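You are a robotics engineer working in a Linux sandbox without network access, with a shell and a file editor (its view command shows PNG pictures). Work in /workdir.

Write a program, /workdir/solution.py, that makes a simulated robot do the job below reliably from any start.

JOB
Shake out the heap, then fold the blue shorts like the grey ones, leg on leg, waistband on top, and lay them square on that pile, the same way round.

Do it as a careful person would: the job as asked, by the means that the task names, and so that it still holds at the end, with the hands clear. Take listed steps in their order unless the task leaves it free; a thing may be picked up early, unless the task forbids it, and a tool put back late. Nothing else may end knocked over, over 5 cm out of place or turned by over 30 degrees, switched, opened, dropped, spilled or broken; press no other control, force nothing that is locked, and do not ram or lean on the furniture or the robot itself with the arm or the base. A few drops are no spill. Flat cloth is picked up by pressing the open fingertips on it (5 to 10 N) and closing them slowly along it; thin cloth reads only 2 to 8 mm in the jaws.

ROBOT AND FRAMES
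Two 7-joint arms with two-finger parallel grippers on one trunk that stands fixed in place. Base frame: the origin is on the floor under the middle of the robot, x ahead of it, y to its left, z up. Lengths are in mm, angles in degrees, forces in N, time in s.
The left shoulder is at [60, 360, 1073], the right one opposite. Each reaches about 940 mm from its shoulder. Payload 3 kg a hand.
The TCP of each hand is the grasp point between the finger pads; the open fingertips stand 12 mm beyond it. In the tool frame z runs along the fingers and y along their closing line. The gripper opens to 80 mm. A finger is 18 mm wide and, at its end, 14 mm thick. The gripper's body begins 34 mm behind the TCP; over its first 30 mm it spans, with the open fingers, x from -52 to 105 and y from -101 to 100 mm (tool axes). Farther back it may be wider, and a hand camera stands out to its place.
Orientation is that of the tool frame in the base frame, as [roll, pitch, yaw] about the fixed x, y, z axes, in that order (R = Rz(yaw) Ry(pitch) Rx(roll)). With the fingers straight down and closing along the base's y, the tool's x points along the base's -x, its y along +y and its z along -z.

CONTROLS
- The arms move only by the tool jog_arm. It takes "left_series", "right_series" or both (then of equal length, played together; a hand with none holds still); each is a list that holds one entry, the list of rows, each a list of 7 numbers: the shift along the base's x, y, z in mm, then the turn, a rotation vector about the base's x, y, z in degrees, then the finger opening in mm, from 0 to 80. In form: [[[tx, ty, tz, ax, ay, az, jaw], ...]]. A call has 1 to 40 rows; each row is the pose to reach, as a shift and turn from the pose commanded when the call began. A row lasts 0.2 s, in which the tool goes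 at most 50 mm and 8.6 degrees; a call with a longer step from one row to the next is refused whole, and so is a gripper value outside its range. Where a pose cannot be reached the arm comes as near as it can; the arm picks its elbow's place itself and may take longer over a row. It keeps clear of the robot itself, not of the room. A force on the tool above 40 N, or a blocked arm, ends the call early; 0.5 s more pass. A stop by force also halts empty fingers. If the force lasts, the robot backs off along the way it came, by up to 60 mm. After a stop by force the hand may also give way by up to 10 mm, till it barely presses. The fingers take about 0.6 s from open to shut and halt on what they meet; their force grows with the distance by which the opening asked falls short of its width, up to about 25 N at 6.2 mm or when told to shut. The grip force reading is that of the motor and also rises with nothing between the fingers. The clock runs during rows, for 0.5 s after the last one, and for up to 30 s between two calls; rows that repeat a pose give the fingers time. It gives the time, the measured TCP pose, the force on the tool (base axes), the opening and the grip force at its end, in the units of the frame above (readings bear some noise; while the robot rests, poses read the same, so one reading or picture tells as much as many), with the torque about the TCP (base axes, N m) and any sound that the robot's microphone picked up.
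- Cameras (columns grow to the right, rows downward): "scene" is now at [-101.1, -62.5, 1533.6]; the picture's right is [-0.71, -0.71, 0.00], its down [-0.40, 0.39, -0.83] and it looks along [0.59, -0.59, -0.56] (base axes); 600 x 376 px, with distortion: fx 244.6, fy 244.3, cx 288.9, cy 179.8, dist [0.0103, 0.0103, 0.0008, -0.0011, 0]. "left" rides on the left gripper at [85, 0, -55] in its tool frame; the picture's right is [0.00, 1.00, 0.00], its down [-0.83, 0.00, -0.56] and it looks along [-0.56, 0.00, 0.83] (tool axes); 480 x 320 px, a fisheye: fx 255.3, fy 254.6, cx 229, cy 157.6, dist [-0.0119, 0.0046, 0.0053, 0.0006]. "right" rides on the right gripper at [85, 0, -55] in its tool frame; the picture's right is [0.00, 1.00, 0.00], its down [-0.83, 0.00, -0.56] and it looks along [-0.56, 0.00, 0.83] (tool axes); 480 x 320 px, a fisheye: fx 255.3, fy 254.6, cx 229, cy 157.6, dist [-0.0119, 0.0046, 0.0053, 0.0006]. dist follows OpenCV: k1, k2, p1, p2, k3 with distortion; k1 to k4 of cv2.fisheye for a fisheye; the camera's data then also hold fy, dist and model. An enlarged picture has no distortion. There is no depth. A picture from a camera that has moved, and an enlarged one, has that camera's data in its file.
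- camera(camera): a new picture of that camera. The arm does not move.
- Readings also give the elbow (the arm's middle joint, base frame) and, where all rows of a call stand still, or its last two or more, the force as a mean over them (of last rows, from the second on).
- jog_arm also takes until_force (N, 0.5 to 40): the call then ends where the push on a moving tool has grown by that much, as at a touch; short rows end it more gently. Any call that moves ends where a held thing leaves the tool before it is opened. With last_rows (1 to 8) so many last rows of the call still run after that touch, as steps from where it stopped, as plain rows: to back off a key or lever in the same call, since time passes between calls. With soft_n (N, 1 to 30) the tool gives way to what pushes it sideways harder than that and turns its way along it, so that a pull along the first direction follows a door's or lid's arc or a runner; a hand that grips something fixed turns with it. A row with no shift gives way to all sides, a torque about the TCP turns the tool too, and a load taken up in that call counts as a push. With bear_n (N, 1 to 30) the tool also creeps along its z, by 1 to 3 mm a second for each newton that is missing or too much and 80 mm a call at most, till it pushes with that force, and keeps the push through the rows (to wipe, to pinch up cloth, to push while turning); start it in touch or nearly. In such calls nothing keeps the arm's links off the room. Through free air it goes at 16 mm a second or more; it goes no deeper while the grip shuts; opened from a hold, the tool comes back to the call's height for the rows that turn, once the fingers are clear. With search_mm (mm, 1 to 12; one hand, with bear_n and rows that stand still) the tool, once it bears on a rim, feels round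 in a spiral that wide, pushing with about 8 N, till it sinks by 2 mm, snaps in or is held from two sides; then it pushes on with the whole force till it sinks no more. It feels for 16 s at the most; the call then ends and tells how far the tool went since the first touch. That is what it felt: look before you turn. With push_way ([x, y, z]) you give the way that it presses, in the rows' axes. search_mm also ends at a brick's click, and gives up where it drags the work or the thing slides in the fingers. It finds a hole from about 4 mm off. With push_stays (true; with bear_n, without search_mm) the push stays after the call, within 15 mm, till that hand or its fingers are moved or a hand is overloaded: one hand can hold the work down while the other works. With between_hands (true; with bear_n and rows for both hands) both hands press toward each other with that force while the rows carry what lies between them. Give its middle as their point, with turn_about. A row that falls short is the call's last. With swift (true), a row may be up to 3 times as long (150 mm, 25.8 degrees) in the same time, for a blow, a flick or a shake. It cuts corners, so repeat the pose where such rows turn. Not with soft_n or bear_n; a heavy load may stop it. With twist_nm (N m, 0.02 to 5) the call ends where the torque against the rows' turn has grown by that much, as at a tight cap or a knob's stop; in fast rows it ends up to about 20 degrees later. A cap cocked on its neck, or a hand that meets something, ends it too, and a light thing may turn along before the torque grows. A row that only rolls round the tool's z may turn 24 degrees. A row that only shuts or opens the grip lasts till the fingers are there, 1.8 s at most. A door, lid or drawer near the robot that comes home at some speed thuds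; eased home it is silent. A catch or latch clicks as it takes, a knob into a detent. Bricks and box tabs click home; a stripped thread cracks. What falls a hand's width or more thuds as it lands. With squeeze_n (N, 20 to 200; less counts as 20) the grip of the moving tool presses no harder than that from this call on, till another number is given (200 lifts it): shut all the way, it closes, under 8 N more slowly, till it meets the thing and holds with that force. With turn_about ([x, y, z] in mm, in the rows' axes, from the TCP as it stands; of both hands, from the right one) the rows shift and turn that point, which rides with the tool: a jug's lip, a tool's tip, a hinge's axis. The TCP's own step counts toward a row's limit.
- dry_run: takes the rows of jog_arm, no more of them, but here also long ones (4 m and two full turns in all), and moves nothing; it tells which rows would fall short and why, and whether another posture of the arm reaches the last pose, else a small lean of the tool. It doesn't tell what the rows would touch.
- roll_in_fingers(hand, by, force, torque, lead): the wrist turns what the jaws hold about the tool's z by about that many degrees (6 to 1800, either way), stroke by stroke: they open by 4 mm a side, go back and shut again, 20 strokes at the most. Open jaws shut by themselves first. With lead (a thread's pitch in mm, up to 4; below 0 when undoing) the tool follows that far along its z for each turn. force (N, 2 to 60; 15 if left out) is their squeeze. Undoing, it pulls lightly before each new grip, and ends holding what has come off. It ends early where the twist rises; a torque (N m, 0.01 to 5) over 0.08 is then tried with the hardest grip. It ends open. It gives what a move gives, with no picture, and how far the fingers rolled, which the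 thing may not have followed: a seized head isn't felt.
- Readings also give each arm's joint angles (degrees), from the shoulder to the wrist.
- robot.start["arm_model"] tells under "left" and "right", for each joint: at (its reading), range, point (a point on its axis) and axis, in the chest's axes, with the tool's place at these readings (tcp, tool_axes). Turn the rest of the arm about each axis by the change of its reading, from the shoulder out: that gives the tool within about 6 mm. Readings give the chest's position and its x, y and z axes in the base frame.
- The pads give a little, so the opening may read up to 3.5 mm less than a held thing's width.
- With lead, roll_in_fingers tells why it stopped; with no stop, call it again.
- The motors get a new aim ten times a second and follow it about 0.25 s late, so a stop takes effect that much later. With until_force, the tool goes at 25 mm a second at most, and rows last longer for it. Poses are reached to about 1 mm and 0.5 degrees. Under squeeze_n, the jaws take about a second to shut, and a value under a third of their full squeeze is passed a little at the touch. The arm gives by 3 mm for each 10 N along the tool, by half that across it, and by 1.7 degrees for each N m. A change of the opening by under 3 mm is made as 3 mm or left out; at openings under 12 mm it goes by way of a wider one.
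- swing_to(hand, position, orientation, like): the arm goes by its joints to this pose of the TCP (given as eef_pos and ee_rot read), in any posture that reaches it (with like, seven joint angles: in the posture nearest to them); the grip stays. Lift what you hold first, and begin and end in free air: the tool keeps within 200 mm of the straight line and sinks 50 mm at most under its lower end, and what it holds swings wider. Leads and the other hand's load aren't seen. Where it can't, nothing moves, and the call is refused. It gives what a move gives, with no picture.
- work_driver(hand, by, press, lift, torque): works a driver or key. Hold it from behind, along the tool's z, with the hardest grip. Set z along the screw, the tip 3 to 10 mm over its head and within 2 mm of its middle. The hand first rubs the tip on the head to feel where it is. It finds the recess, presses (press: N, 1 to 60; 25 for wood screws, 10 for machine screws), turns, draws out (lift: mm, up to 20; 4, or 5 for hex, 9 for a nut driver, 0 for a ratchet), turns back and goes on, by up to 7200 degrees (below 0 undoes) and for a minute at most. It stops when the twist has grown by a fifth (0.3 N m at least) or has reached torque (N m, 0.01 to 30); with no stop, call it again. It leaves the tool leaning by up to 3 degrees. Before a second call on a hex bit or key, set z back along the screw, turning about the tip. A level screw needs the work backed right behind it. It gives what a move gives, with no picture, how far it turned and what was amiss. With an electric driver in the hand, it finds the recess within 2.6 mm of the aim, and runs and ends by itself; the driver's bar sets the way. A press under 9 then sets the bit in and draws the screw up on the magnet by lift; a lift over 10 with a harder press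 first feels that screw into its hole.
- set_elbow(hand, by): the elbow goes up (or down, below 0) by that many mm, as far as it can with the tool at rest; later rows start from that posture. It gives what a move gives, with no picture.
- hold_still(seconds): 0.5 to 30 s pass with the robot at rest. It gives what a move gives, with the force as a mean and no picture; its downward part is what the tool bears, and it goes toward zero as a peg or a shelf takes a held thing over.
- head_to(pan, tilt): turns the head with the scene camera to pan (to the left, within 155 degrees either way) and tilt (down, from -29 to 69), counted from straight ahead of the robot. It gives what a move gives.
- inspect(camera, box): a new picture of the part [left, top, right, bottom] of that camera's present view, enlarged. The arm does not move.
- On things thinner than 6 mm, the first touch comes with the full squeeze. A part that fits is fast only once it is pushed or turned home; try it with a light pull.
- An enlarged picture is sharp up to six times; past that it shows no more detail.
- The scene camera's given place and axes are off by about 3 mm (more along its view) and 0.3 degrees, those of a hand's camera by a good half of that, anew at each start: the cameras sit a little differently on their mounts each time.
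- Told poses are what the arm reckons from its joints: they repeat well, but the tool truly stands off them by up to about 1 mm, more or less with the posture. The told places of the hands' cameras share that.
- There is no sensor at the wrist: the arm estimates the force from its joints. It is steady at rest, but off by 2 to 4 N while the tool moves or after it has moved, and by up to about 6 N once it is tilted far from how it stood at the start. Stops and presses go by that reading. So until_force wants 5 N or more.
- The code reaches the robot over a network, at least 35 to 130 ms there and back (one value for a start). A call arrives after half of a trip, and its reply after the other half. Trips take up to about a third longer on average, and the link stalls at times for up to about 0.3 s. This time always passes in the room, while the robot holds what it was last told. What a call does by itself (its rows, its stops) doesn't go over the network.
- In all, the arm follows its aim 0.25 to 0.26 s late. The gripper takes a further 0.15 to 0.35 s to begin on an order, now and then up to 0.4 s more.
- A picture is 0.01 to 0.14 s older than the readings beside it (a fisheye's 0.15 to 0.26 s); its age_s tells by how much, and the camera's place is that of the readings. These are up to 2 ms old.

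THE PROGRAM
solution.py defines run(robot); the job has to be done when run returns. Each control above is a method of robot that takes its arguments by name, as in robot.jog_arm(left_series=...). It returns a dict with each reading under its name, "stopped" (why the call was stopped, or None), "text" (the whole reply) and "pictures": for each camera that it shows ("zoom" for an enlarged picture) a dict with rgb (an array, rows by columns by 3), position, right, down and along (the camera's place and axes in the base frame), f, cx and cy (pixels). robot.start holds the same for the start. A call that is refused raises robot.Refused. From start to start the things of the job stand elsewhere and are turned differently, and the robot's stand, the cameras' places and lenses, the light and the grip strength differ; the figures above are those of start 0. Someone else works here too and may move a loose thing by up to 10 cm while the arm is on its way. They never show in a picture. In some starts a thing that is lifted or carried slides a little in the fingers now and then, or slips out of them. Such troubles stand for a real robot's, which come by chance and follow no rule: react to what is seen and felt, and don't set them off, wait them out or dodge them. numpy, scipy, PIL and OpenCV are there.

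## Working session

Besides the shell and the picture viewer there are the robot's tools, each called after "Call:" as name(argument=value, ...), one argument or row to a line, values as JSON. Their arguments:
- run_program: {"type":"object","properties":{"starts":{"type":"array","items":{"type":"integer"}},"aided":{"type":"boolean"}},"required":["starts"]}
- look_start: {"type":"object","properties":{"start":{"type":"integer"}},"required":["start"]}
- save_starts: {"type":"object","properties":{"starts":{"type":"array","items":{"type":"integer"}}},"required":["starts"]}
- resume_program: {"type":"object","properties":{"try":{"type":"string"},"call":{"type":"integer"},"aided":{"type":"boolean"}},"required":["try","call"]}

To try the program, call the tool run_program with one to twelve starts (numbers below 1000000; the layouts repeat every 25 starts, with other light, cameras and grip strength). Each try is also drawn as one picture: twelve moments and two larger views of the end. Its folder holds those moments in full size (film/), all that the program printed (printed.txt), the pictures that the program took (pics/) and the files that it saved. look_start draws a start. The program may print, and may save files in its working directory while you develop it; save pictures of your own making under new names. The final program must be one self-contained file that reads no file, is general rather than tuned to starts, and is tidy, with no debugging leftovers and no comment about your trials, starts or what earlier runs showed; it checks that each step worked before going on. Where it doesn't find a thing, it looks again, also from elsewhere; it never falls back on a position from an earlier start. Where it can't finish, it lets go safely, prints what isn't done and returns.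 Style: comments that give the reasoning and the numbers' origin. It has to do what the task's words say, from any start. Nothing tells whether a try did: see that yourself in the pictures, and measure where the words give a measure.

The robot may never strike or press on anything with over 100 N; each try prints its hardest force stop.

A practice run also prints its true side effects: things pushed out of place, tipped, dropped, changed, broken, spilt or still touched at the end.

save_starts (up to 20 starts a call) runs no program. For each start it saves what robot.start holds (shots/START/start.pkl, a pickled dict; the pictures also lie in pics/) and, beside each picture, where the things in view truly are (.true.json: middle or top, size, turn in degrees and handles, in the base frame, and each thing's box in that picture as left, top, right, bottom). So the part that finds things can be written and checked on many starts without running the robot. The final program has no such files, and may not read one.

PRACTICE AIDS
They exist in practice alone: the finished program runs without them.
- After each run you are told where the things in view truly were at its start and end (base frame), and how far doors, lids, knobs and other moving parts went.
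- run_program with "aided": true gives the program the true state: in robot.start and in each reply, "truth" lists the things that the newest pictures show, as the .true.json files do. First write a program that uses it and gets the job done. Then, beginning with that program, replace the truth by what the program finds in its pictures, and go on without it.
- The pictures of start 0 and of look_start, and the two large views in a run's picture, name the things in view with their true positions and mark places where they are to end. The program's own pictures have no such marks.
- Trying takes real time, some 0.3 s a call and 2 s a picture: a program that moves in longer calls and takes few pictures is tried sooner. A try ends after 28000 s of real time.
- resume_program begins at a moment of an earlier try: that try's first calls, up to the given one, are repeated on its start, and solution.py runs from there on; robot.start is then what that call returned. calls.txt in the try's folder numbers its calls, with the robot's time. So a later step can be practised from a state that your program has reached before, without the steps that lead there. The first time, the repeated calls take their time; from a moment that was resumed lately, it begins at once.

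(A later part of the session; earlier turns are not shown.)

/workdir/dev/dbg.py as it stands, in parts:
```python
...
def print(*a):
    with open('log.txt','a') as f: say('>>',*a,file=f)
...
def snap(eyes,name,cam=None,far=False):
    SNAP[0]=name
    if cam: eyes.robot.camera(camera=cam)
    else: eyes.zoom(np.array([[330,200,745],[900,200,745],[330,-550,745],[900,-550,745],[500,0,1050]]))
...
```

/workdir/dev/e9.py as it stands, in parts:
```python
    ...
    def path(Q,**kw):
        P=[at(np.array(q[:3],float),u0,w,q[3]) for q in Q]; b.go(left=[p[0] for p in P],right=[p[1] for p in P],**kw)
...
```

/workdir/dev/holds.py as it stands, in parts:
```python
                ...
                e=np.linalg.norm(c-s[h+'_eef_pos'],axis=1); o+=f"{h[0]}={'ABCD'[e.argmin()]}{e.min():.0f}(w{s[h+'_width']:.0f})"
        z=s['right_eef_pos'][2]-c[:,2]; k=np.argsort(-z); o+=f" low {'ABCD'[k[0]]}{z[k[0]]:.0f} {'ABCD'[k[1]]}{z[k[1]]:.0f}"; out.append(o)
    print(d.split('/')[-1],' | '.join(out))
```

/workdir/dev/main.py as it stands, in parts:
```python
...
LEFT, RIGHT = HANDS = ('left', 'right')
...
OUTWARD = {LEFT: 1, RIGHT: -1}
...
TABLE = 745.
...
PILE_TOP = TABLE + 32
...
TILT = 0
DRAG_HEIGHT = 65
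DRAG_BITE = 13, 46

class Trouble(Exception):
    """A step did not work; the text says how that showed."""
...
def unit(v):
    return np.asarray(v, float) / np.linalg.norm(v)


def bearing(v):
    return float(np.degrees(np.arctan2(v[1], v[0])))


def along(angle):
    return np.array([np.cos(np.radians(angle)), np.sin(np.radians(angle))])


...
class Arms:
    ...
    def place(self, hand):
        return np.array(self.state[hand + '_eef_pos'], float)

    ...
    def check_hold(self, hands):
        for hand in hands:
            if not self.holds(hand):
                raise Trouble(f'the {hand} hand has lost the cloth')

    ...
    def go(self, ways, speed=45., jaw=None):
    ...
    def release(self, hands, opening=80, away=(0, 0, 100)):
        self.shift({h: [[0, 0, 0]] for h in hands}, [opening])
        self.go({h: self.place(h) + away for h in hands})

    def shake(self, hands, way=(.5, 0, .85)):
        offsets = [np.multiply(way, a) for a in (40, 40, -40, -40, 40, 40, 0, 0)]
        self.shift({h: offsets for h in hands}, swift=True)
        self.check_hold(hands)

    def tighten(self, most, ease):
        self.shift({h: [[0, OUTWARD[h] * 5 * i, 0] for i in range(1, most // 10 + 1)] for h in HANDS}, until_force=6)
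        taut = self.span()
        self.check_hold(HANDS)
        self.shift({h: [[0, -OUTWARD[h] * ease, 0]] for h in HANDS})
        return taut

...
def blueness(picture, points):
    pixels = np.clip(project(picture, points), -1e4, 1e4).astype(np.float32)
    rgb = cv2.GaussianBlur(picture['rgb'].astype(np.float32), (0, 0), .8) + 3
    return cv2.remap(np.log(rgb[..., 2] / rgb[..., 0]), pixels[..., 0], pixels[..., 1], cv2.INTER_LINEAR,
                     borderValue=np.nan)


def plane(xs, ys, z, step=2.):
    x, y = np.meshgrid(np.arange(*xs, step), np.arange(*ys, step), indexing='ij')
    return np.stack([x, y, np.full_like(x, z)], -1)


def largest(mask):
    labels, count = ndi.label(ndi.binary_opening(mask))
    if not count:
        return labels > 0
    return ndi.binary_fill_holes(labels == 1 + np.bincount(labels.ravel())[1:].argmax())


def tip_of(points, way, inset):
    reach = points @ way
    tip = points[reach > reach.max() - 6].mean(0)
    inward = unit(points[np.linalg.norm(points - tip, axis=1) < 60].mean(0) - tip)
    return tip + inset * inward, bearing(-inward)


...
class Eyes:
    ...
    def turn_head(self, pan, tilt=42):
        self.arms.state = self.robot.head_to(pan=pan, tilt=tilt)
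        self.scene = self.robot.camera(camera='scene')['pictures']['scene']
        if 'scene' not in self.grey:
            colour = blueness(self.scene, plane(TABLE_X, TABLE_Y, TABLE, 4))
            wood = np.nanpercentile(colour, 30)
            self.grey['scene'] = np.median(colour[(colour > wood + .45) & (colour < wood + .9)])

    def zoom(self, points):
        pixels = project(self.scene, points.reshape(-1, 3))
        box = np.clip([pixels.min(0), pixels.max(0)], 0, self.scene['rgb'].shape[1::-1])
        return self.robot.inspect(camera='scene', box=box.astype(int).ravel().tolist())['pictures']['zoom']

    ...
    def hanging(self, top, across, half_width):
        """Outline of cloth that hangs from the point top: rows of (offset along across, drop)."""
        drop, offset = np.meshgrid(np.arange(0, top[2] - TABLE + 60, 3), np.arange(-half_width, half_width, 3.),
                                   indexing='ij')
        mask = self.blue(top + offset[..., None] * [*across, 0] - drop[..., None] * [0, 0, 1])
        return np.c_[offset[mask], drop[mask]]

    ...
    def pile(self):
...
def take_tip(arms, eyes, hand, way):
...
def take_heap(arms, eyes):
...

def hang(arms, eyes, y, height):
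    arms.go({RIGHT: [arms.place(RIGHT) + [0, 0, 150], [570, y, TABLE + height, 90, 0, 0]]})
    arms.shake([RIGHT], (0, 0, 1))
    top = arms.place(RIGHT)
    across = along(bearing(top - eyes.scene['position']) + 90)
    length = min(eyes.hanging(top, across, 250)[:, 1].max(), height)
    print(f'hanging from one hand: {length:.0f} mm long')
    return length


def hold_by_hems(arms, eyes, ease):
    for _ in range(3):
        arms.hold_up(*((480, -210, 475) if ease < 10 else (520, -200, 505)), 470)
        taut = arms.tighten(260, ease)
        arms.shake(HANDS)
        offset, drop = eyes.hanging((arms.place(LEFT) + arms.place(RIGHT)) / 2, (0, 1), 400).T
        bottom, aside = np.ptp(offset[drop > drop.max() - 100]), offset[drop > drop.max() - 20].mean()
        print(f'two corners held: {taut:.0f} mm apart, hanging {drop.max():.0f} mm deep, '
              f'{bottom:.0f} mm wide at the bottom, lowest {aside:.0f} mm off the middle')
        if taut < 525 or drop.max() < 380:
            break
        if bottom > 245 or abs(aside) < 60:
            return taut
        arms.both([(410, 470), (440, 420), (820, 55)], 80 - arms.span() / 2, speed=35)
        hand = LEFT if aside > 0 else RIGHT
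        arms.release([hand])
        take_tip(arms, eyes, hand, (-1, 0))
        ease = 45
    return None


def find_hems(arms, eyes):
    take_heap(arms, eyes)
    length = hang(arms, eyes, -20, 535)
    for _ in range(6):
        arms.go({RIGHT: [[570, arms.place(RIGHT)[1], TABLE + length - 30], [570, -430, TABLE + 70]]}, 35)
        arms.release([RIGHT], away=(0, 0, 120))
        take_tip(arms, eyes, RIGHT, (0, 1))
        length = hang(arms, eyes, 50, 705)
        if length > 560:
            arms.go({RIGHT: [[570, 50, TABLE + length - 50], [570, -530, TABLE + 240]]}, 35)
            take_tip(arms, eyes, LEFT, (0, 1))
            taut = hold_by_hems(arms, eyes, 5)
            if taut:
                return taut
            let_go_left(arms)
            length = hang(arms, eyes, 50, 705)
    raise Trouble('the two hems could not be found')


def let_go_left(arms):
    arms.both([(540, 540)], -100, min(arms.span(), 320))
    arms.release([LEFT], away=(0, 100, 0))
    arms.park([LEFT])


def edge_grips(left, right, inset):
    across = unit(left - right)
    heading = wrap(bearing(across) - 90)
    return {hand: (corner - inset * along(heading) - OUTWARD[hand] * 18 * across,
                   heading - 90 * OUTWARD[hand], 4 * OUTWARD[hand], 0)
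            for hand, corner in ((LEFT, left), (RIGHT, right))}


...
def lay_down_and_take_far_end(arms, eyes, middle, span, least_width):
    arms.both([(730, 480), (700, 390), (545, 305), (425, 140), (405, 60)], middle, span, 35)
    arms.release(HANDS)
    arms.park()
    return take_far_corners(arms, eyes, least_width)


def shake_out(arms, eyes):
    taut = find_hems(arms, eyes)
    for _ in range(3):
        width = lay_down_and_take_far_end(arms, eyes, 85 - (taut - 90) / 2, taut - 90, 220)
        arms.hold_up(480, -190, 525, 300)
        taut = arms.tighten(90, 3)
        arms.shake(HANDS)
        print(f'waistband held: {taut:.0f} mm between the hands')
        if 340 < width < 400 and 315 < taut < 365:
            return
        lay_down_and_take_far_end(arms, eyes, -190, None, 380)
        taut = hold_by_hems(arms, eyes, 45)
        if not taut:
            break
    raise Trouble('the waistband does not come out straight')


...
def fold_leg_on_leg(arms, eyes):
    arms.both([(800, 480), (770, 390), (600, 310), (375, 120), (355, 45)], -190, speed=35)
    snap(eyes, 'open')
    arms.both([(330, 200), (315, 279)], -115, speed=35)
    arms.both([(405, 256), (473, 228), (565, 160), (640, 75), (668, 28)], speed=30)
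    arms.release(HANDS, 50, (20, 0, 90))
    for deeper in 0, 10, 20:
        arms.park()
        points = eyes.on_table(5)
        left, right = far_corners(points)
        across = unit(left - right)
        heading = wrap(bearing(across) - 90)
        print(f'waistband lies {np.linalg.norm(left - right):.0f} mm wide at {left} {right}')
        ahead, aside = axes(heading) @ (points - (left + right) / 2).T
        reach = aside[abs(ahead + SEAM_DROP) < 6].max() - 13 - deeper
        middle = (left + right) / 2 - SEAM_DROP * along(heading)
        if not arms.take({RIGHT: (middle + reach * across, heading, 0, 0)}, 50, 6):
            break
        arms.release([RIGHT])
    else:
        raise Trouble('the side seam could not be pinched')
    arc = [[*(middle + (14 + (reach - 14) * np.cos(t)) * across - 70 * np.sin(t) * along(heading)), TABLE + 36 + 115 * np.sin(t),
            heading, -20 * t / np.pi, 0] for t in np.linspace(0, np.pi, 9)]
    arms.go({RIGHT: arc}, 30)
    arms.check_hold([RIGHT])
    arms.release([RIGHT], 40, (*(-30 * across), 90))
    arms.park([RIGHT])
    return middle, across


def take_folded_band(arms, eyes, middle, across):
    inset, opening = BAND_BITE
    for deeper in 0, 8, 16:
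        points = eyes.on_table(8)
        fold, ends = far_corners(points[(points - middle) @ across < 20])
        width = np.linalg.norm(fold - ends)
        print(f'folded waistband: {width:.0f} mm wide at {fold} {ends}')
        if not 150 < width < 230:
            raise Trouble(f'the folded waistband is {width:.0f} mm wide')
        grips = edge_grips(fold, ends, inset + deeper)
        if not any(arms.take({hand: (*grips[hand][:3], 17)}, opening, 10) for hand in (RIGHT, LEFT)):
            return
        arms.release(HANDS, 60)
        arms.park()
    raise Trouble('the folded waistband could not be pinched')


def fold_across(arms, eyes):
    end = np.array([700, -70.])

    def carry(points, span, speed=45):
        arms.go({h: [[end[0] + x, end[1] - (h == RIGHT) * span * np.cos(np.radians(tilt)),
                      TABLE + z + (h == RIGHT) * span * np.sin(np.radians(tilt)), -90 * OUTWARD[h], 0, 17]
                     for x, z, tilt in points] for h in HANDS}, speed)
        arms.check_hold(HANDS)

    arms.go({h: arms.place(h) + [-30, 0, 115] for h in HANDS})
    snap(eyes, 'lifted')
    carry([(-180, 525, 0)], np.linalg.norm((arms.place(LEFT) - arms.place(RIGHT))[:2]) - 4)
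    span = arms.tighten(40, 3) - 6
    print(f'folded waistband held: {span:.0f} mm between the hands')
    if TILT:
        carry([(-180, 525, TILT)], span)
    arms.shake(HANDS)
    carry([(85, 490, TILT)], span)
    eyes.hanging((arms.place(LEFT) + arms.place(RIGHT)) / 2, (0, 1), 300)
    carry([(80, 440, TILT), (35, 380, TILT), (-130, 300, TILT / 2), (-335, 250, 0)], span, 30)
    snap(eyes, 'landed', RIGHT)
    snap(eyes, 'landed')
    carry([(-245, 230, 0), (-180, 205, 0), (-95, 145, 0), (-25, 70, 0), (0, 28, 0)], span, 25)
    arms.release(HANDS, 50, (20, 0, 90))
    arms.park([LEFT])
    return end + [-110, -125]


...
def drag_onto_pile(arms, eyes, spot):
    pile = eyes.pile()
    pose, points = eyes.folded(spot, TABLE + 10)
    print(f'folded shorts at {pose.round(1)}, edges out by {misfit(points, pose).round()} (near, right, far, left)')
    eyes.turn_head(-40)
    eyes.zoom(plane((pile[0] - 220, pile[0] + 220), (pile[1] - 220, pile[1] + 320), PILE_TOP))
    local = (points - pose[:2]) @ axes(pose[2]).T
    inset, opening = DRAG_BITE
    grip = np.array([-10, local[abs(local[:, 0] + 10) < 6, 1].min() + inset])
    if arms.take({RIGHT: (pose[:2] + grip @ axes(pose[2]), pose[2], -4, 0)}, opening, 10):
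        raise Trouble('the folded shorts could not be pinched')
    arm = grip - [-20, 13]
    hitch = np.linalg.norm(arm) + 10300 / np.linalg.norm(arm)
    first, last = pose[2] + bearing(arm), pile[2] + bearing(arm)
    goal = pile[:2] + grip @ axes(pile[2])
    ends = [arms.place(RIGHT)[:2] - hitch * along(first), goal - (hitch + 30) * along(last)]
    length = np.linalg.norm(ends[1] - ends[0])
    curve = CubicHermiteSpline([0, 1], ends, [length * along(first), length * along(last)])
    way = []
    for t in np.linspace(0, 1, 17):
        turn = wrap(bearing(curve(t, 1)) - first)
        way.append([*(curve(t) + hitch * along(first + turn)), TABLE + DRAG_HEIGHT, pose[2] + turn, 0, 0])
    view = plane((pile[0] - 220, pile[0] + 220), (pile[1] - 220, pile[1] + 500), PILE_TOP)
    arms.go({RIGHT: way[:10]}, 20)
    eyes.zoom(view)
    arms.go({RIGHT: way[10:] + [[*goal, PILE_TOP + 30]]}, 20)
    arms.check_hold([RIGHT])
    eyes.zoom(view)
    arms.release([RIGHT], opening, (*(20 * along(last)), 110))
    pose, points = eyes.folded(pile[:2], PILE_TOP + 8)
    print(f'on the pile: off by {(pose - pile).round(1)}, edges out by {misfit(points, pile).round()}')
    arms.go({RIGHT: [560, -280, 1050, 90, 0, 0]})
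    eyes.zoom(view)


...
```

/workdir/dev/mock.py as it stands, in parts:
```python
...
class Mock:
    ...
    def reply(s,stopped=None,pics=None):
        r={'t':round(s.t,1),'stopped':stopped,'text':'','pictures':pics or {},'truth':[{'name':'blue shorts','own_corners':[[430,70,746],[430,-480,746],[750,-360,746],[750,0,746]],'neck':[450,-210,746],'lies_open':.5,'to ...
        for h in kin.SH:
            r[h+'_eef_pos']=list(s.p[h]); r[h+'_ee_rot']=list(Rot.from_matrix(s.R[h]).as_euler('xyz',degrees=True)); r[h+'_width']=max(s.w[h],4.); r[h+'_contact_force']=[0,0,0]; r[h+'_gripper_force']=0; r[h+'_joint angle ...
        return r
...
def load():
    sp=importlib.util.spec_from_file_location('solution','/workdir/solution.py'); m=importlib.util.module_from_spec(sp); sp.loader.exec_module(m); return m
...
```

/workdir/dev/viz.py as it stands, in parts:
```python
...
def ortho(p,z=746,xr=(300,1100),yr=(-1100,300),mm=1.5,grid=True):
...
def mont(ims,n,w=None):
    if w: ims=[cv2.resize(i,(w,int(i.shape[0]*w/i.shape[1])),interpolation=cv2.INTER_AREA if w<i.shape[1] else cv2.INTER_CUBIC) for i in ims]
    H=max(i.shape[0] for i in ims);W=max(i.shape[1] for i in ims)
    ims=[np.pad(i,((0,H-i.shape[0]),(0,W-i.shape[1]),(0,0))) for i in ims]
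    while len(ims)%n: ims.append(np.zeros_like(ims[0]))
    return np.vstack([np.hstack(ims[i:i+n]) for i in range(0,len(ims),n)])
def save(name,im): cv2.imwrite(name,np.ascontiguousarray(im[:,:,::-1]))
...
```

View /workdir/v1.png

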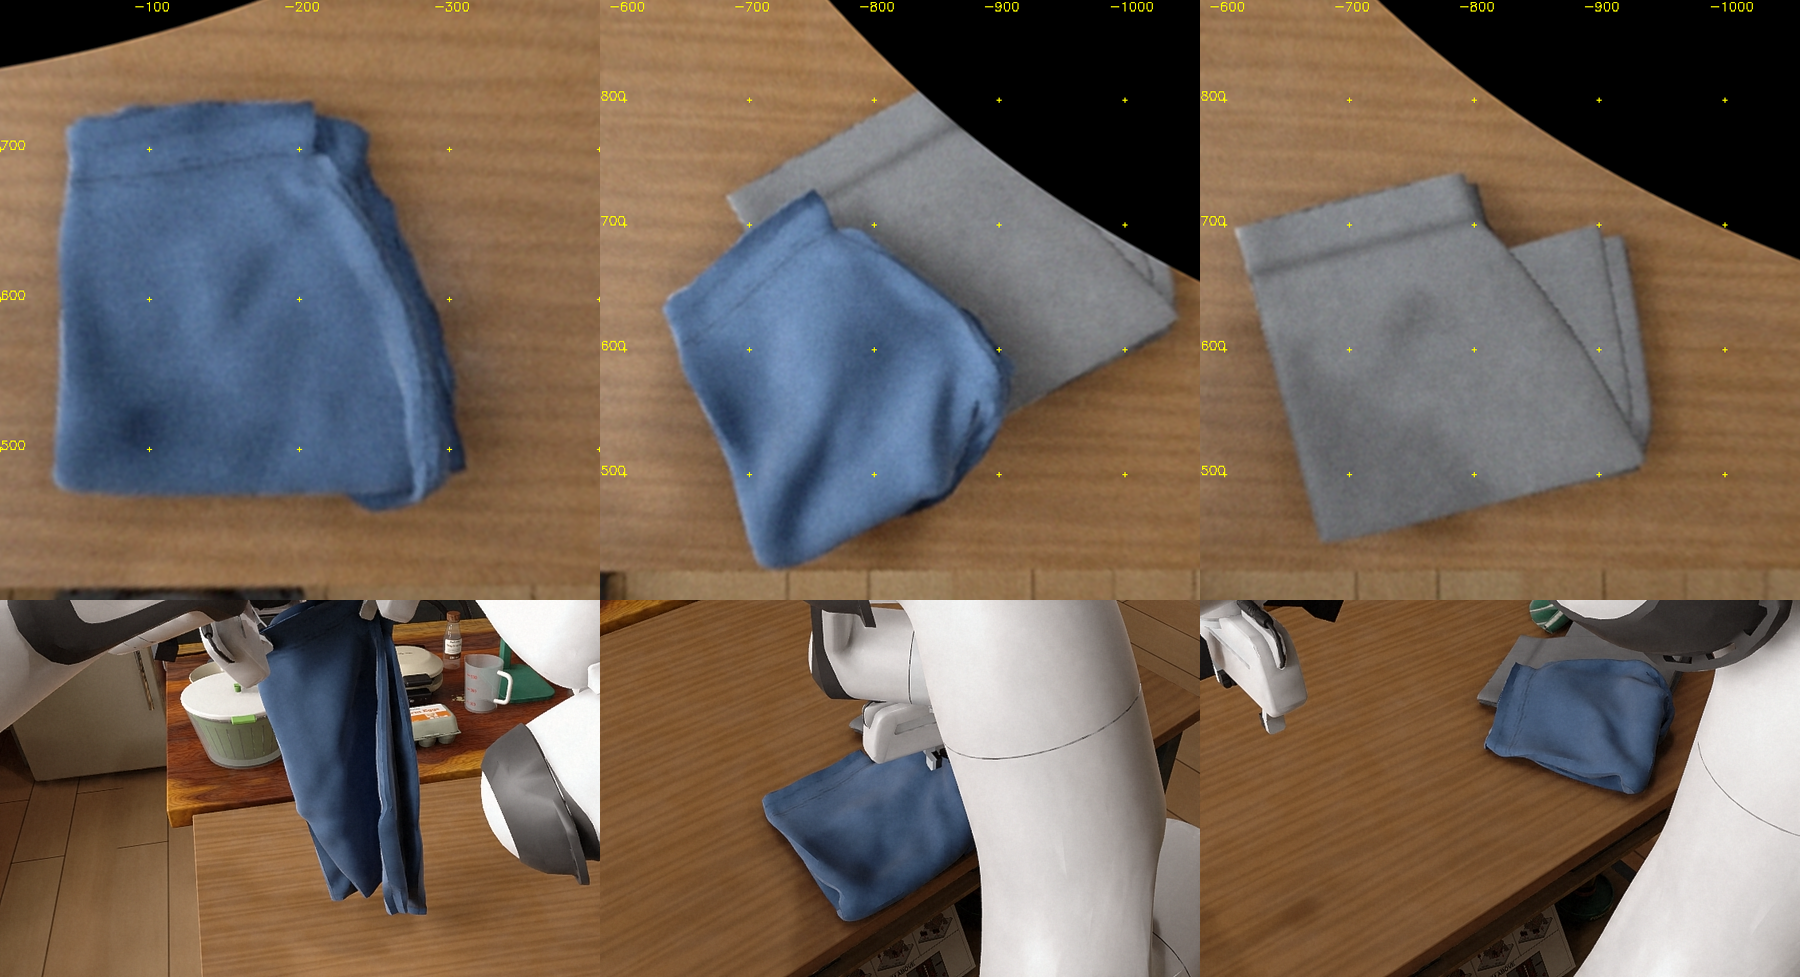

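View /workdir/runs/018_start6/film.png

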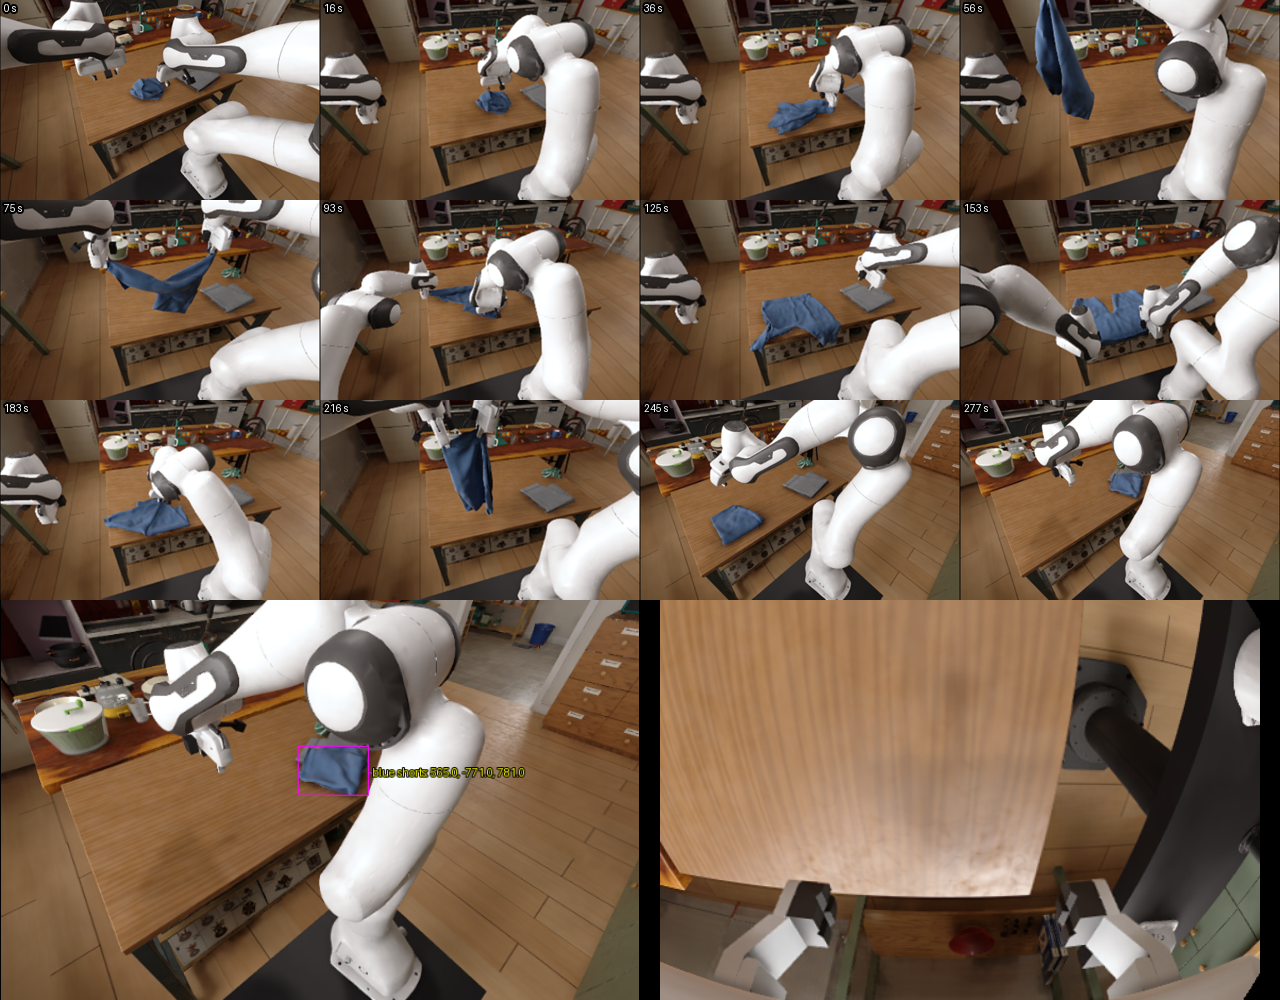

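```bash
cd /workdir; cat > /tmp/h.py <<'E'
import sys,glob,pickle,numpy as np
sys.path.insert(0,'dev'); import main as M; from viz import *
from scipy import ndimage as ndi
ims=[]
for d in sorted(glob.glob('runs/018*')):
    p=pickle.load(open(sorted(glob.glob(d+'/p_*takeheapR.pkl'))[0],'rb'))[0]
    grid=M.plane((385,930),(-700,-30),770); c=M.blueness(p,grid); m=M.largest(c>np.nanpercentile(c,30)+.87); P=grid[m][:,:2]
    dt=ndi.distance_transform_edt(m)
    print(d,p['position'],(P.min(0)+P.max(0))/2,P.mean(0).round(),grid[dt==dt.max()][0,:2],np.median(P,0),np.ptp(P,axis=0))
    ims.append(ortho(p,800,(480,790),(-520,-210),.7))
save('v1.png',mont(ims[:4],4))
E
python3 /tmp/h.py; python3 -c "
import json,glob
for t in json.load(open(glob.glob('shots/0/pics/*scene.true.json')[0])): print(t)
" | cut -c1-600; grep -h "r:\[6[23]" runs/016_start0/log.txt | head -4; cat dev/chain.py | head -30
```

```text
runs/018_start0 [ 621.8 -358.7 1184.9] [ 634. -361.] [ 631. -363.] [ 613. -314.] [ 629. -366.] [222. 238.]
runs/018_start1 [ 628.5 -369.2 1184.3] [ 637. -362.] [ 634. -366.] [ 631. -374.] [ 633. -370.] [224. 240.]
runs/018_start10 [ 616.8 -362.8 1184.5] [ 633. -364.] [ 630. -368.] [ 627. -374.] [ 631. -372.] [224. 240.]
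runs/018_start11 [ 638.9 -368.1 1183.7] [ 633. -364.] [ 630. -368.] [ 627. -376.] [ 629. -372.] [224. 240.]
runs/018_start2 [ 630.1 -367.8 1184.7] [ 634. -362.] [ 631. -365.] [ 627. -372.] [ 631. -368.] [226. 240.]
runs/018_start3 [ 625.  -367.2 1184.7] [ 635. -362.] [ 632. -366.] [ 629. -372.] [ 633. -370.] [224. 240.]
runs/018_start4 [ 628.4 -369.5 1184.9] [ 631. -361.] [ 628. -365.] [ 627. -376.] [ 629. -370.] [224. 238.]
runs/018_start5 [ 634.1 -369.9 1185.2] [ 631. -360.] [ 628. -364.] [ 625. -372.] [ 627. -368.] [228. 244.]
runs/018_start6 [ 629.6 -359.4 1184.4] [ 631. -361.] [ 629. -365.] [ 625. -372.] [ 629. -368.] [224. 238.]
runs/018_start7 [ 631.2 -366.5 1183.7] [ 633. -360.] [ 631. -363.] [ 627. -370.] [ 631. -366.] [224. 240.]
runs/018_start8 [ 636.6 -360.1 1183.9] [ 634. -362.] [ 631. -365.] [ 629. -372.] [ 631. -368.] [222. 236.]
runs/018_start9 [ 631.1 -369.  1183.8] [ 635. -363.] [ 632. -367.] [ 629. -374.] [ 631. -370.] [224. 242.]
time_s
things
heap t 8.8 l:[480, 260, 1000] F[0.2, 0.9, -0.3] w80.0 g0.1 r:[630, -350, 810] F[1.2, 2.5, 2.4] w10.7 g23.7 
EDGE=[(330,1260),(335,1150),(370,1000),(378,TZ+45)]
def unfold(b):
    b.go(left=[480,260,1000,-90],right=[630,-350,900,0]); b.head()
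    b.go(right=[630,-350,810,0],speed=25); b.shift({R:[[0,0,0]]},jaws=[0],squeeze_n=30); b.st('heap')
    for it in range(2):
        z=[1280,1450][it]; y=[-20,50][it]
        p=b.pos(R)
        b.go(right=[[p[0],p[1],p[2]+150],[570,y,z,90,0,0]]); b.st('up')
        shake(b,[R],amp=40,n=2)
        Lh=hang_length(b,R,f'hang{it}'); print('  hang',Lh)
        zt=TZ+Lh
        if it==0:
            b.go(speed=35,right=[[570,y,zt-30,90],[570,-430,TZ+70,90]])
            b.release([R],up=120)
            pts=b.cloth(b.table_view('tip0')); t,d=tip_of(pts,np.array([0,1.])); print('  tip',t,d)
            b.pinch(right=(*t,az(d),70),via=120)
        else:
            b.go(speed=35,right=[[570,y,zt-50,90],[570,-530,TZ+240,90]])
            pts=b.cloth(b.table_view('tip1')); t,d=tip_of(pts,np.array([0,1.])); print('  tip',t,d)
            b.pinch(left=(*t,wrap(az(d)-90)-90,70))
    stretch(b,470,1220,480,-210)
    shake(b,HANDS,amp=40,n=2,ax=(.5,0,.85)); b.st('shaken')
    D=hang2(b,'diag'); print('  depth',D)
    both(b,[(410,TZ+D+10),(440,TZ+D-40),(820,TZ+55)],dy=80-b.pos(L)[1],speed=35); b.st('laid')
    pts=b.cloth(b.table_view('tip2')); t,d=tip_of(pts,np.array([-1,0.])); print('  tip',t,d)
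    h=min(HANDS,key=lambda h:abs(b.pos(h)[1]-t[1]))
    b.release([h],up=100)
    b.pinch(**{h:(*t,wrap(az(d),180),70)},via=110)
    stretch(b,470,1250,520,-200,ease=45)
    shake(b,HANDS,amp=40,n=2,ax=(.5,0,.85)); b.st('shaken')
```

View /workdir/v1.png

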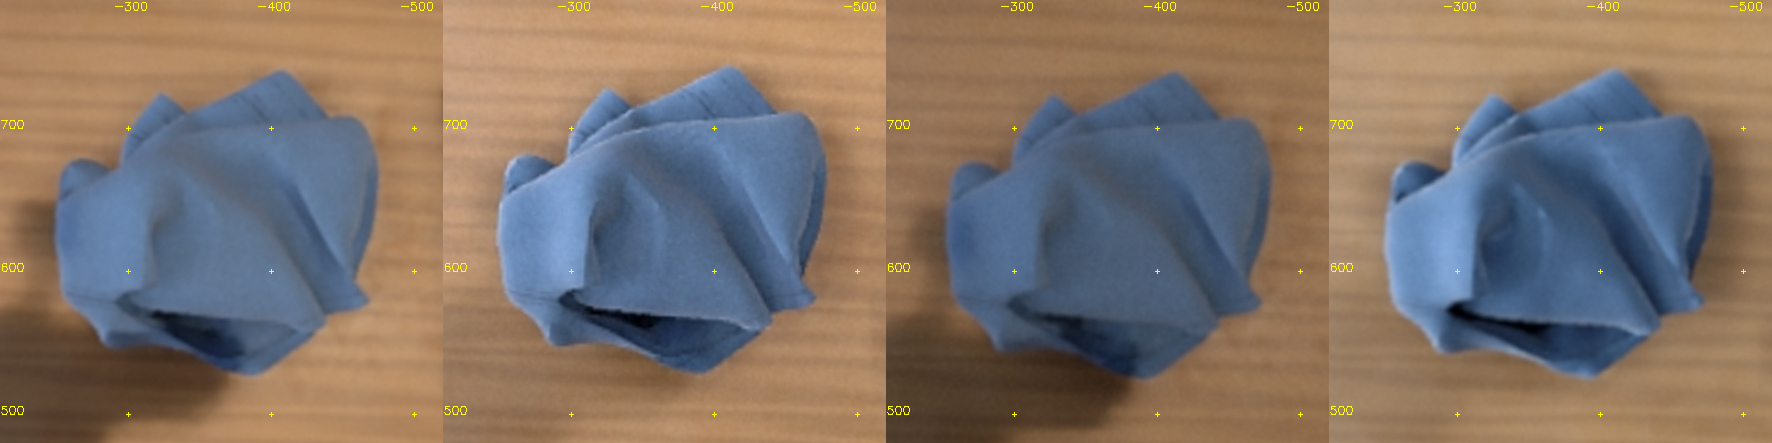

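```bash
cd /workdir; cat > /tmp/t.py <<'E'
import sys; sys.path.insert(0,'dev'); from viz import *; import main as M
from scipy import ndimage as ndi
from scipy.spatial import cKDTree
def tip2(points,way,inset,R=50,K=300):
    reach=points@way; near=points[reach>reach.max()-90]
    cover=cKDTree(points).query_ball_point(near,R,return_length=True)*4/(np.pi*R*R)
    tip=near[(near@way-K*cover).argmax()]
    inward=M.unit(points[np.linalg.norm(points-tip,axis=1)<60].mean(0)-tip)
    return tip+inset*inward,M.bearing(-inward)
ims=[];res=[]
for d in sorted(glob.glob('runs/01[78]_*')):
    p0=pickle.load(open(d+'/p_01_run.pkl','rb'))[0]
    c=M.blueness(p0,M.plane(M.TABLE_X,M.TABLE_Y,M.TABLE,4)); wood=np.nanpercentile(c,30); g=np.median(c[(c>wood+.45)&(c<wood+.9)])
    for i,f in enumerate(sorted(glob.glob(d+'/p_*_taketip.pkl'))):
        p,t,s=pickle.load(open(f,'rb'))
        way=np.array([-1,0.]) if s['right_eef_pos'][0]>780 else np.array([0,1.])
        grid=M.plane((407,1000),(-650,160),748); P=grid[M.largest(M.blueness(p,grid)>g+.22)][:,:2]
        c=np.array([x for x in t if 'blue' in x['name']][0]['own_corners'])
        o=[M.tip_of(P,way,25)[0]]+[tip2(P,way,25,R,K)[0] for R,K in((50,200),(50,300),(50,450),(80,300),(80,450))]
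        e=[np.linalg.norm(c[:,:2]-q,axis=1) for q in o]; res.append([i==0]+[x.min() for x in e])
        if i==0:
            im=ortho(p,748,(400,760),(-320,120),1.4)
            px=lambda q:(int((120-q[1])/1.4),int((760-q[0])/1.4))
            for n,q in zip('ABCD',c): cv2.putText(im,n,np.add(px(q),(-5,5)),0,.6,(255,0,0),2)
            cv2.circle(im,px(o[0]),4,(255,255,0),-1); cv2.circle(im,px(o[2]),6,(0,255,0),2); cv2.circle(im,px(o[5]),9,(255,0,255),1); ims.append(im)
res=np.array(res); np.set_printoptions(linewidth=200)
for k in(1,0):
    r=res[res[:,0]==k,1:]; print(k,len(r),r.mean(0).round(),(r>55).sum(0))
print(res[res[:,0]==0,1:].round().astype(int).T)
save('v1.png',mont(ims,6))
E
python3 /tmp/t.py
```

```text
1 24 [62. 50. 50. 47. 51. 51.] [15 13 13 12 13 13]
0 46 [32. 29. 29. 29. 30. 30.] [2 2 2 2 2 2]
[[ 27  92  29  27  16  48  28  27  24  42  29  47   6  32   7  32  25  45  35  38  30  37  29  36  26  27  23  35  30  31  21  30  25  14  32  39  30  37 113   5  34  33  24   9  33  30]
 [ 25  44  25  26   9  30  26  24  20  30  26  48   1  27   7  28  23  35  32 130  27  35  25  24  23  23  20  32  30  28  19  23  21  14  28  36  27  31 118   1  30  31  23   9  29  18]
 [ 25  44  25  26   9  30  26  24  20  30  26  48   1  27   7  28  23  35  32 130  27  35  25  24  23  23  20  32  30  28  19  20  21  14  28  36  27  31 118   1  30  31  23   9  29  18]
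 [ 25  44  25  26   9  30  26  24  20  30  26  48   1  27   7  28  23  35  32 130  27  35  25  24  23  23  20  32  30  28  19  20  21  14  28  36  27  31 118   1  30  31  23   9  29  18]
 [ 25  44  25  36   9  30  26  25  25  30  26  48   1  27  10  28  23  35  32 130  27  35  25  24  23  23  20  32  28  28  18  23  21  14  28  36  27  31 118   1  30  31  21   9  29  18]
 [ 25  44  25  36   9  30  26  25  25  30  26  48   1  27  10  28  23  35  32 130  27  35  25  51  23  23  20  32  28  28  18  20  21  14  28  36  27  31 118   1  30  31  21   9  29  18]]
```

View /workdir/v1.png

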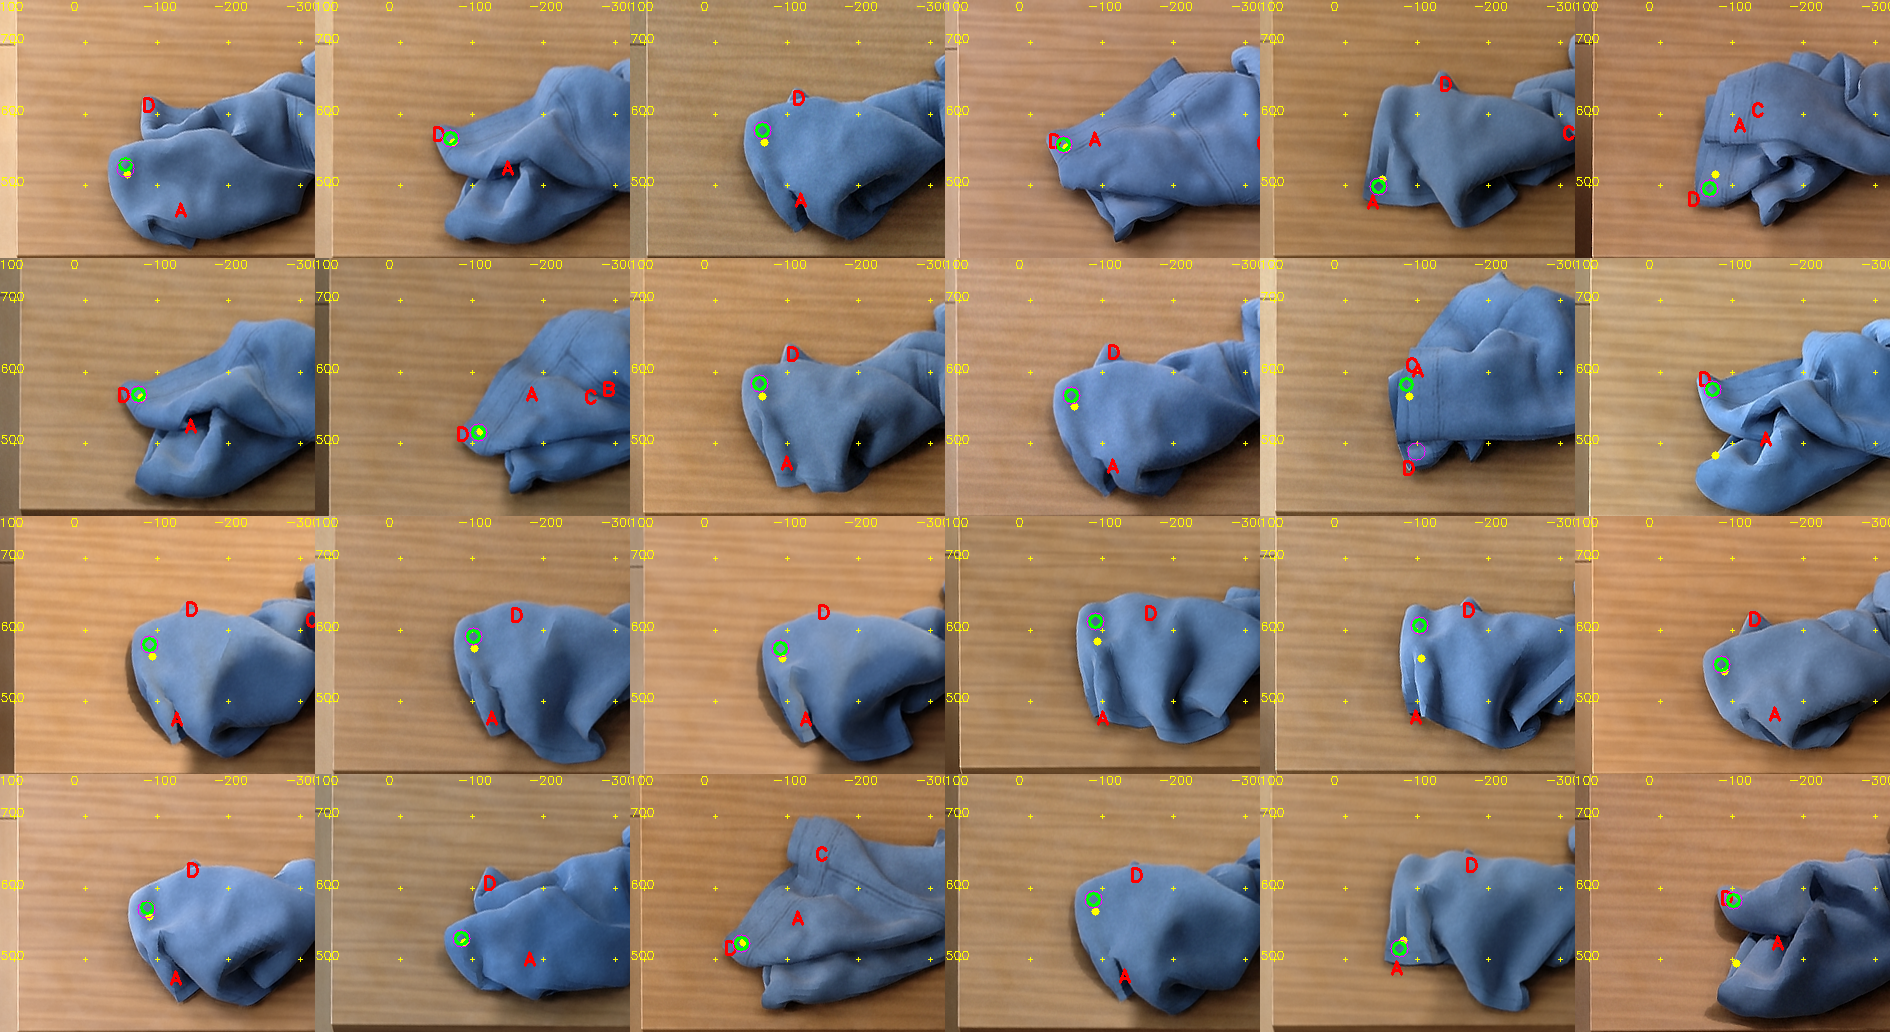

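```bash
cd /workdir; sed -n '/takefoldedband/,/foldacross/p' runs/018_start8/log.txt | cut -c1-180; python3 - <<'E'
s=open('dev/main.py').read()
a=s.index('def hang('); b=s.index('def hold_by_hems(')
s=s[:a]+'''def hang_and_trail(arms, eyes, height):
    arms.go({RIGHT: [arms.place(RIGHT) + [0, 0, 150], [570, 50, TABLE + height, 90, 0, 0]]})
    arms.shake([RIGHT], (0, 0, 1))
    top = arms.place(RIGHT)
    across = along(bearing(top - eyes.scene['position']) + 90)
    length = min(eyes.hanging(top, across, 250)[:, 1].max(), height)
    print(f'hanging from one hand: {length:.0f} mm long')
    arms.go({RIGHT: [[570, 50, TABLE + length - 50], [570, -530, TABLE + min(240, .4 * length)]]}, 35)
    return length


'''+s[b:]
a=s.index('def find_hems('); b=s.index('def let_go_left(')
s=s[:a]+'''def find_hems(arms, eyes):
    take_heap(arms, eyes)
    hang_and_trail(arms, eyes, 535)
    for _ in range(6):
        arms.go({RIGHT: [570, -450, TABLE + 70]}, 35)
        arms.release([RIGHT], away=(0, 0, 120))
        take_tip(arms, eyes, RIGHT, (0, 1))
        if hang_and_trail(arms, eyes, 705) > 560:
            take_tip(arms, eyes, LEFT, (0, 1))
            taut = hold_by_hems(arms, eyes, 5)
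            if taut:
                return taut
            let_go_left(arms)
            hang_and_trail(arms, eyes, 705)
    raise Trouble('the two hems could not be found')


'''+s[b:]
s=s.replace("[(730, 480), (700, 390), (545, 305), (425, 140), (405, 60)], middle, span, 35)","[(715, 480), (690, 390), (545, 305), (430, 205), (470, 130), (545, 55)], middle, span, 35)")
s=s.replace("85 - (taut - 90) / 2, taut - 90, 220)","110 - (taut - 90) / 2, taut - 90, 220)")
s=s.replace("    arms.release([RIGHT], 40, (*(-30 * across), 90))\n","    arms.release([RIGHT], 40, (*(-55 * across), -6))\n")
s=s.replace("(14 + (reach - 14) * np.cos(t))","(11 + (reach - 11) * np.cos(t))")
s=s.replace("def edge_grips(left, right, inset):","def edge_grips(left, right, inset, aside=(18, 18)):")
s=s.replace("OUTWARD[hand] * 18 * across","OUTWARD[hand] * side * across").replace("for hand, corner in ((LEFT, left), (RIGHT, right))}","for hand, corner, side in zip(HANDS, (left, right), aside)}")
s=s.replace("grips = edge_grips(fold, ends, inset + deeper)","grips = edge_grips(fold, ends, inset + deeper, (18, 24))")
a=s.index("    end = np.array([700, -70.])"); b=s.index("    snap(eyes, 'landed', RIGHT)")
s=s[:a]+'''    end = np.array([700, -140.])

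    def carry(points, span, speed=45):
        ways = {hand: [] for hand in HANDS}
        for x, z, tilt in points:
            sin, cos = along(tilt)[::-1]
            middle = np.array([end[0] + x, end[1] - z * sin, TABLE + z])
            for hand in HANDS:
                ways[hand].append([*(middle + OUTWARD[hand] * span / 2 * np.array([sin * cos, cos * cos, sin])),
                                   -90 * OUTWARD[hand] - tilt, 0, 17])
        arms.go(ways, speed)
        arms.check_hold(HANDS)

    arms.go({h: arms.place(h) + [-30, 0, 115] for h in HANDS})
    snap(eyes, 'lifted')
    carry([(-180, 525, 0)], np.linalg.norm((arms.place(LEFT) - arms.place(RIGHT))[:2]) - 4)
    span = arms.tighten(40, 3) - 6
    print(f'folded waistband held: {span:.0f} mm between the hands')
    if TILT:
        carry([(-180, 525, TILT)], span)
    arms.shake(HANDS)
    carry([(70, 505, TILT)], span)
    eyes.hanging((arms.place(LEFT) + arms.place(RIGHT)) / 2, (0, 1), 300)
    carry([(70, 440, TILT), (30, 380, .85 * TILT), (-130, 300, .3 * TILT), (-335, 250, 0)], span, 30)
'''+s[b:]
s=s.replace("return end + [-110, -125]","return end + [-110, -55]")
s=s.replace("    inset, opening = DRAG_BITE\n","    inset, opening, tip = DRAG_BITE\n")
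s=s.replace("grip = np.array([-10, local[abs(local[:, 0] + 10) < 6, 1].min() + inset])","grip = np.array([-20, local[abs(local[:, 0] + 20) < 6, 1].min() + inset])")
s=s.replace("pose[2], -4, 0)}, opening, 10)","pose[2], tip, 0)}, opening, 10)")
s=s.replace("DRAG_BITE = 13, 46","DRAG_BITE = 13, 46, -4")
s=s.replace("""    arms.go({RIGHT: way[:10]}, 20)
    eyes.zoom(view)
    arms.go({RIGHT: way[10:] + [[*goal, PILE_TOP + 30]]}, 20)
    arms.check_hold([RIGHT])
    eyes.zoom(view)
""","""    arms.go({RIGHT: way[:10]}, 20)
    snap(eyes, 'drag', LEFT)
    arms.go({RIGHT: way[10:14]}, 20)
    snap(eyes, 'drag', LEFT)
    arms.go({RIGHT: way[14:] + [[*goal, PILE_TOP + 30]]}, 20)
    arms.check_hold([RIGHT])
    snap(eyes, 'drag', LEFT)
""")
s=s.replace("""    eyes.turn_head(-40)
    eyes.zoom(plane((pile[0] - 220, pile[0] + 220), (pile[1] - 220, pile[1] + 320), PILE_TOP))
""","""    watch(arms)
""")
s=s.replace("""    view = plane((pile[0] - 220, pile[0] + 220), (pile[1] - 220, pile[1] + 500), PILE_TOP)
""","").replace("""    arms.go({RIGHT: [560, -280, 1050, 90, 0, 0]})
    eyes.zoom(view)
""","")
open('dev/main.py','w').write(s)
E
sed -n '/^def drag_onto_pile/,/^def put_down/p' dev/main.py
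```

```text
62   PIC 12 takefoldedband ([[617, -387, 747], [585, 117, 742], [690, -263, 788], [690, -283, 758]], 'neck', [686.0, -104.0, 757.0], 'open', 0.41, 'top', 788.0)
>> folded waistband: 169 mm wide at [ 695. -100.] [ 727. -266.]
63 157.2 take_folded_band take r:[699, -253, 781] F[1, 0, 1] w79.8 
64 159.2 take_folded_band pinch r:[699, -253, 763] F[0, 0, 1] w79.8 7 (right hand): the force on the tool changed by as much as 
65 163.2 take_folded_band pinch r:[699, -252, 765] F[-2, 2, 11] w3.8 
66 166.8 take_folded_band take l:[672, -122, 781] F[3, -2, 0] w79.8 
67 168.7 take_folded_band pinch l:[673, -122, 764] F[2, -1, 1] w79.8 7 (left hand): the force on the tool changed by as much as w
68 172.4 take_folded_band pinch l:[673, -124, 766] F[-1, -1, 10] w11.5 
69 174.6 fold_across go l:[643, -123, 874] F[0, -1, -3] w9.0 r:[669, -252, 880] F[1, 0, -1] w3.8 
70   PIC 13 lifted ([[627, -388, 747], [679, 74, 752], [671, -264, 893], [689, -275, 862]], 'neck', [643.0, -109.0, 867.0], 'open', 0.37, 'top', 897.0)
71 177.6 fold_across go l:[520, -70, 1270] F[1, 0, -1] w9.0 r:[520, -198, 1270] F[1, 0, 0] w3.8 
72 178.9 fold_across tighten l:[520, -64, 1269] F[0, -1, -3] w9.0 r:[520, -204, 1270] F[1, 2, -1] w3.8 3 (left hand): the force on the tool changed by as much as w
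73 179.7 fold_across tighten l:[521, -66, 1270] F[0, 0, -4] w9.0 r:[519, -201, 1270] F[1, 0, 0] w3.8 
>> folded waistband held: 134 mm between the hands
74 182.0 fold_across shake l:[521, -66, 1270] F[0, 0, -1] w9.0 r:[519, -201, 1270] F[1, -1, 0] w3.8 
75 184.4 fold_across go l:[784, -70, 1236] F[1, -2, -3] w8.8 r:[786, -205, 1235] F[0, 0, -1] w3.8 
76   PIC 14 foldacross ([[767, -170, 746], [884, -19, 1018], [782, -217, 1248], [807, -227, 1210]], 'neck', [791.0, -59.0, 1228.0], 'open', 0.11, 'top', 1256.0)
def drag_onto_pile(arms, eyes, spot):
    pile = eyes.pile()
    pose, points = eyes.folded(spot, TABLE + 10)
    print(f'folded shorts at {pose.round(1)}, edges out by {misfit(points, pose).round()} (near, right, far, left)')
    watch(arms)
    local = (points - pose[:2]) @ axes(pose[2]).T
    inset, opening, tip = DRAG_BITE
    grip = np.array([-20, local[abs(local[:, 0] + 20) < 6, 1].min() + inset])
    if arms.take({RIGHT: (pose[:2] + grip @ axes(pose[2]), pose[2], tip, 0)}, opening, 10):
        raise Trouble('the folded shorts could not be pinched')
    arm = grip - [-20, 13]
    hitch = np.linalg.norm(arm) + 10300 / np.linalg.norm(arm)
    first, last = pose[2] + bearing(arm), pile[2] + bearing(arm)
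    goal = pile[:2] + grip @ axes(pile[2])
    ends = [arms.place(RIGHT)[:2] - hitch * along(first), goal - (hitch + 30) * along(last)]
    length = np.linalg.norm(ends[1] - ends[0])
    curve = CubicHermiteSpline([0, 1], ends, [length * along(first), length * along(last)])
    way = []
    for t in np.linspace(0, 1, 17):
        turn = wrap(bearing(curve(t, 1)) - first)
        way.append([*(curve(t) + hitch * along(first + turn)), TABLE + DRAG_HEIGHT, pose[2] + turn, 0, 0])
    arms.go({RIGHT: way[:10]}, 20)
    snap(eyes, 'drag', LEFT)
    arms.go({RIGHT: way[10:14]}, 20)
    snap(eyes, 'drag', LEFT)
    arms.go({RIGHT: way[14:] + [[*goal, PILE_TOP + 30]]}, 20)
    arms.check_hold([RIGHT])
    snap(eyes, 'drag', LEFT)
    arms.release([RIGHT], opening, (*(20 * along(last)), 110))
    pose, points = eyes.folded(pile[:2], PILE_TOP + 8)
    print(f'on the pile: off by {(pose - pile).round(1)}, edges out by {misfit(points, pile).round()}')


def put_down(arms):
```

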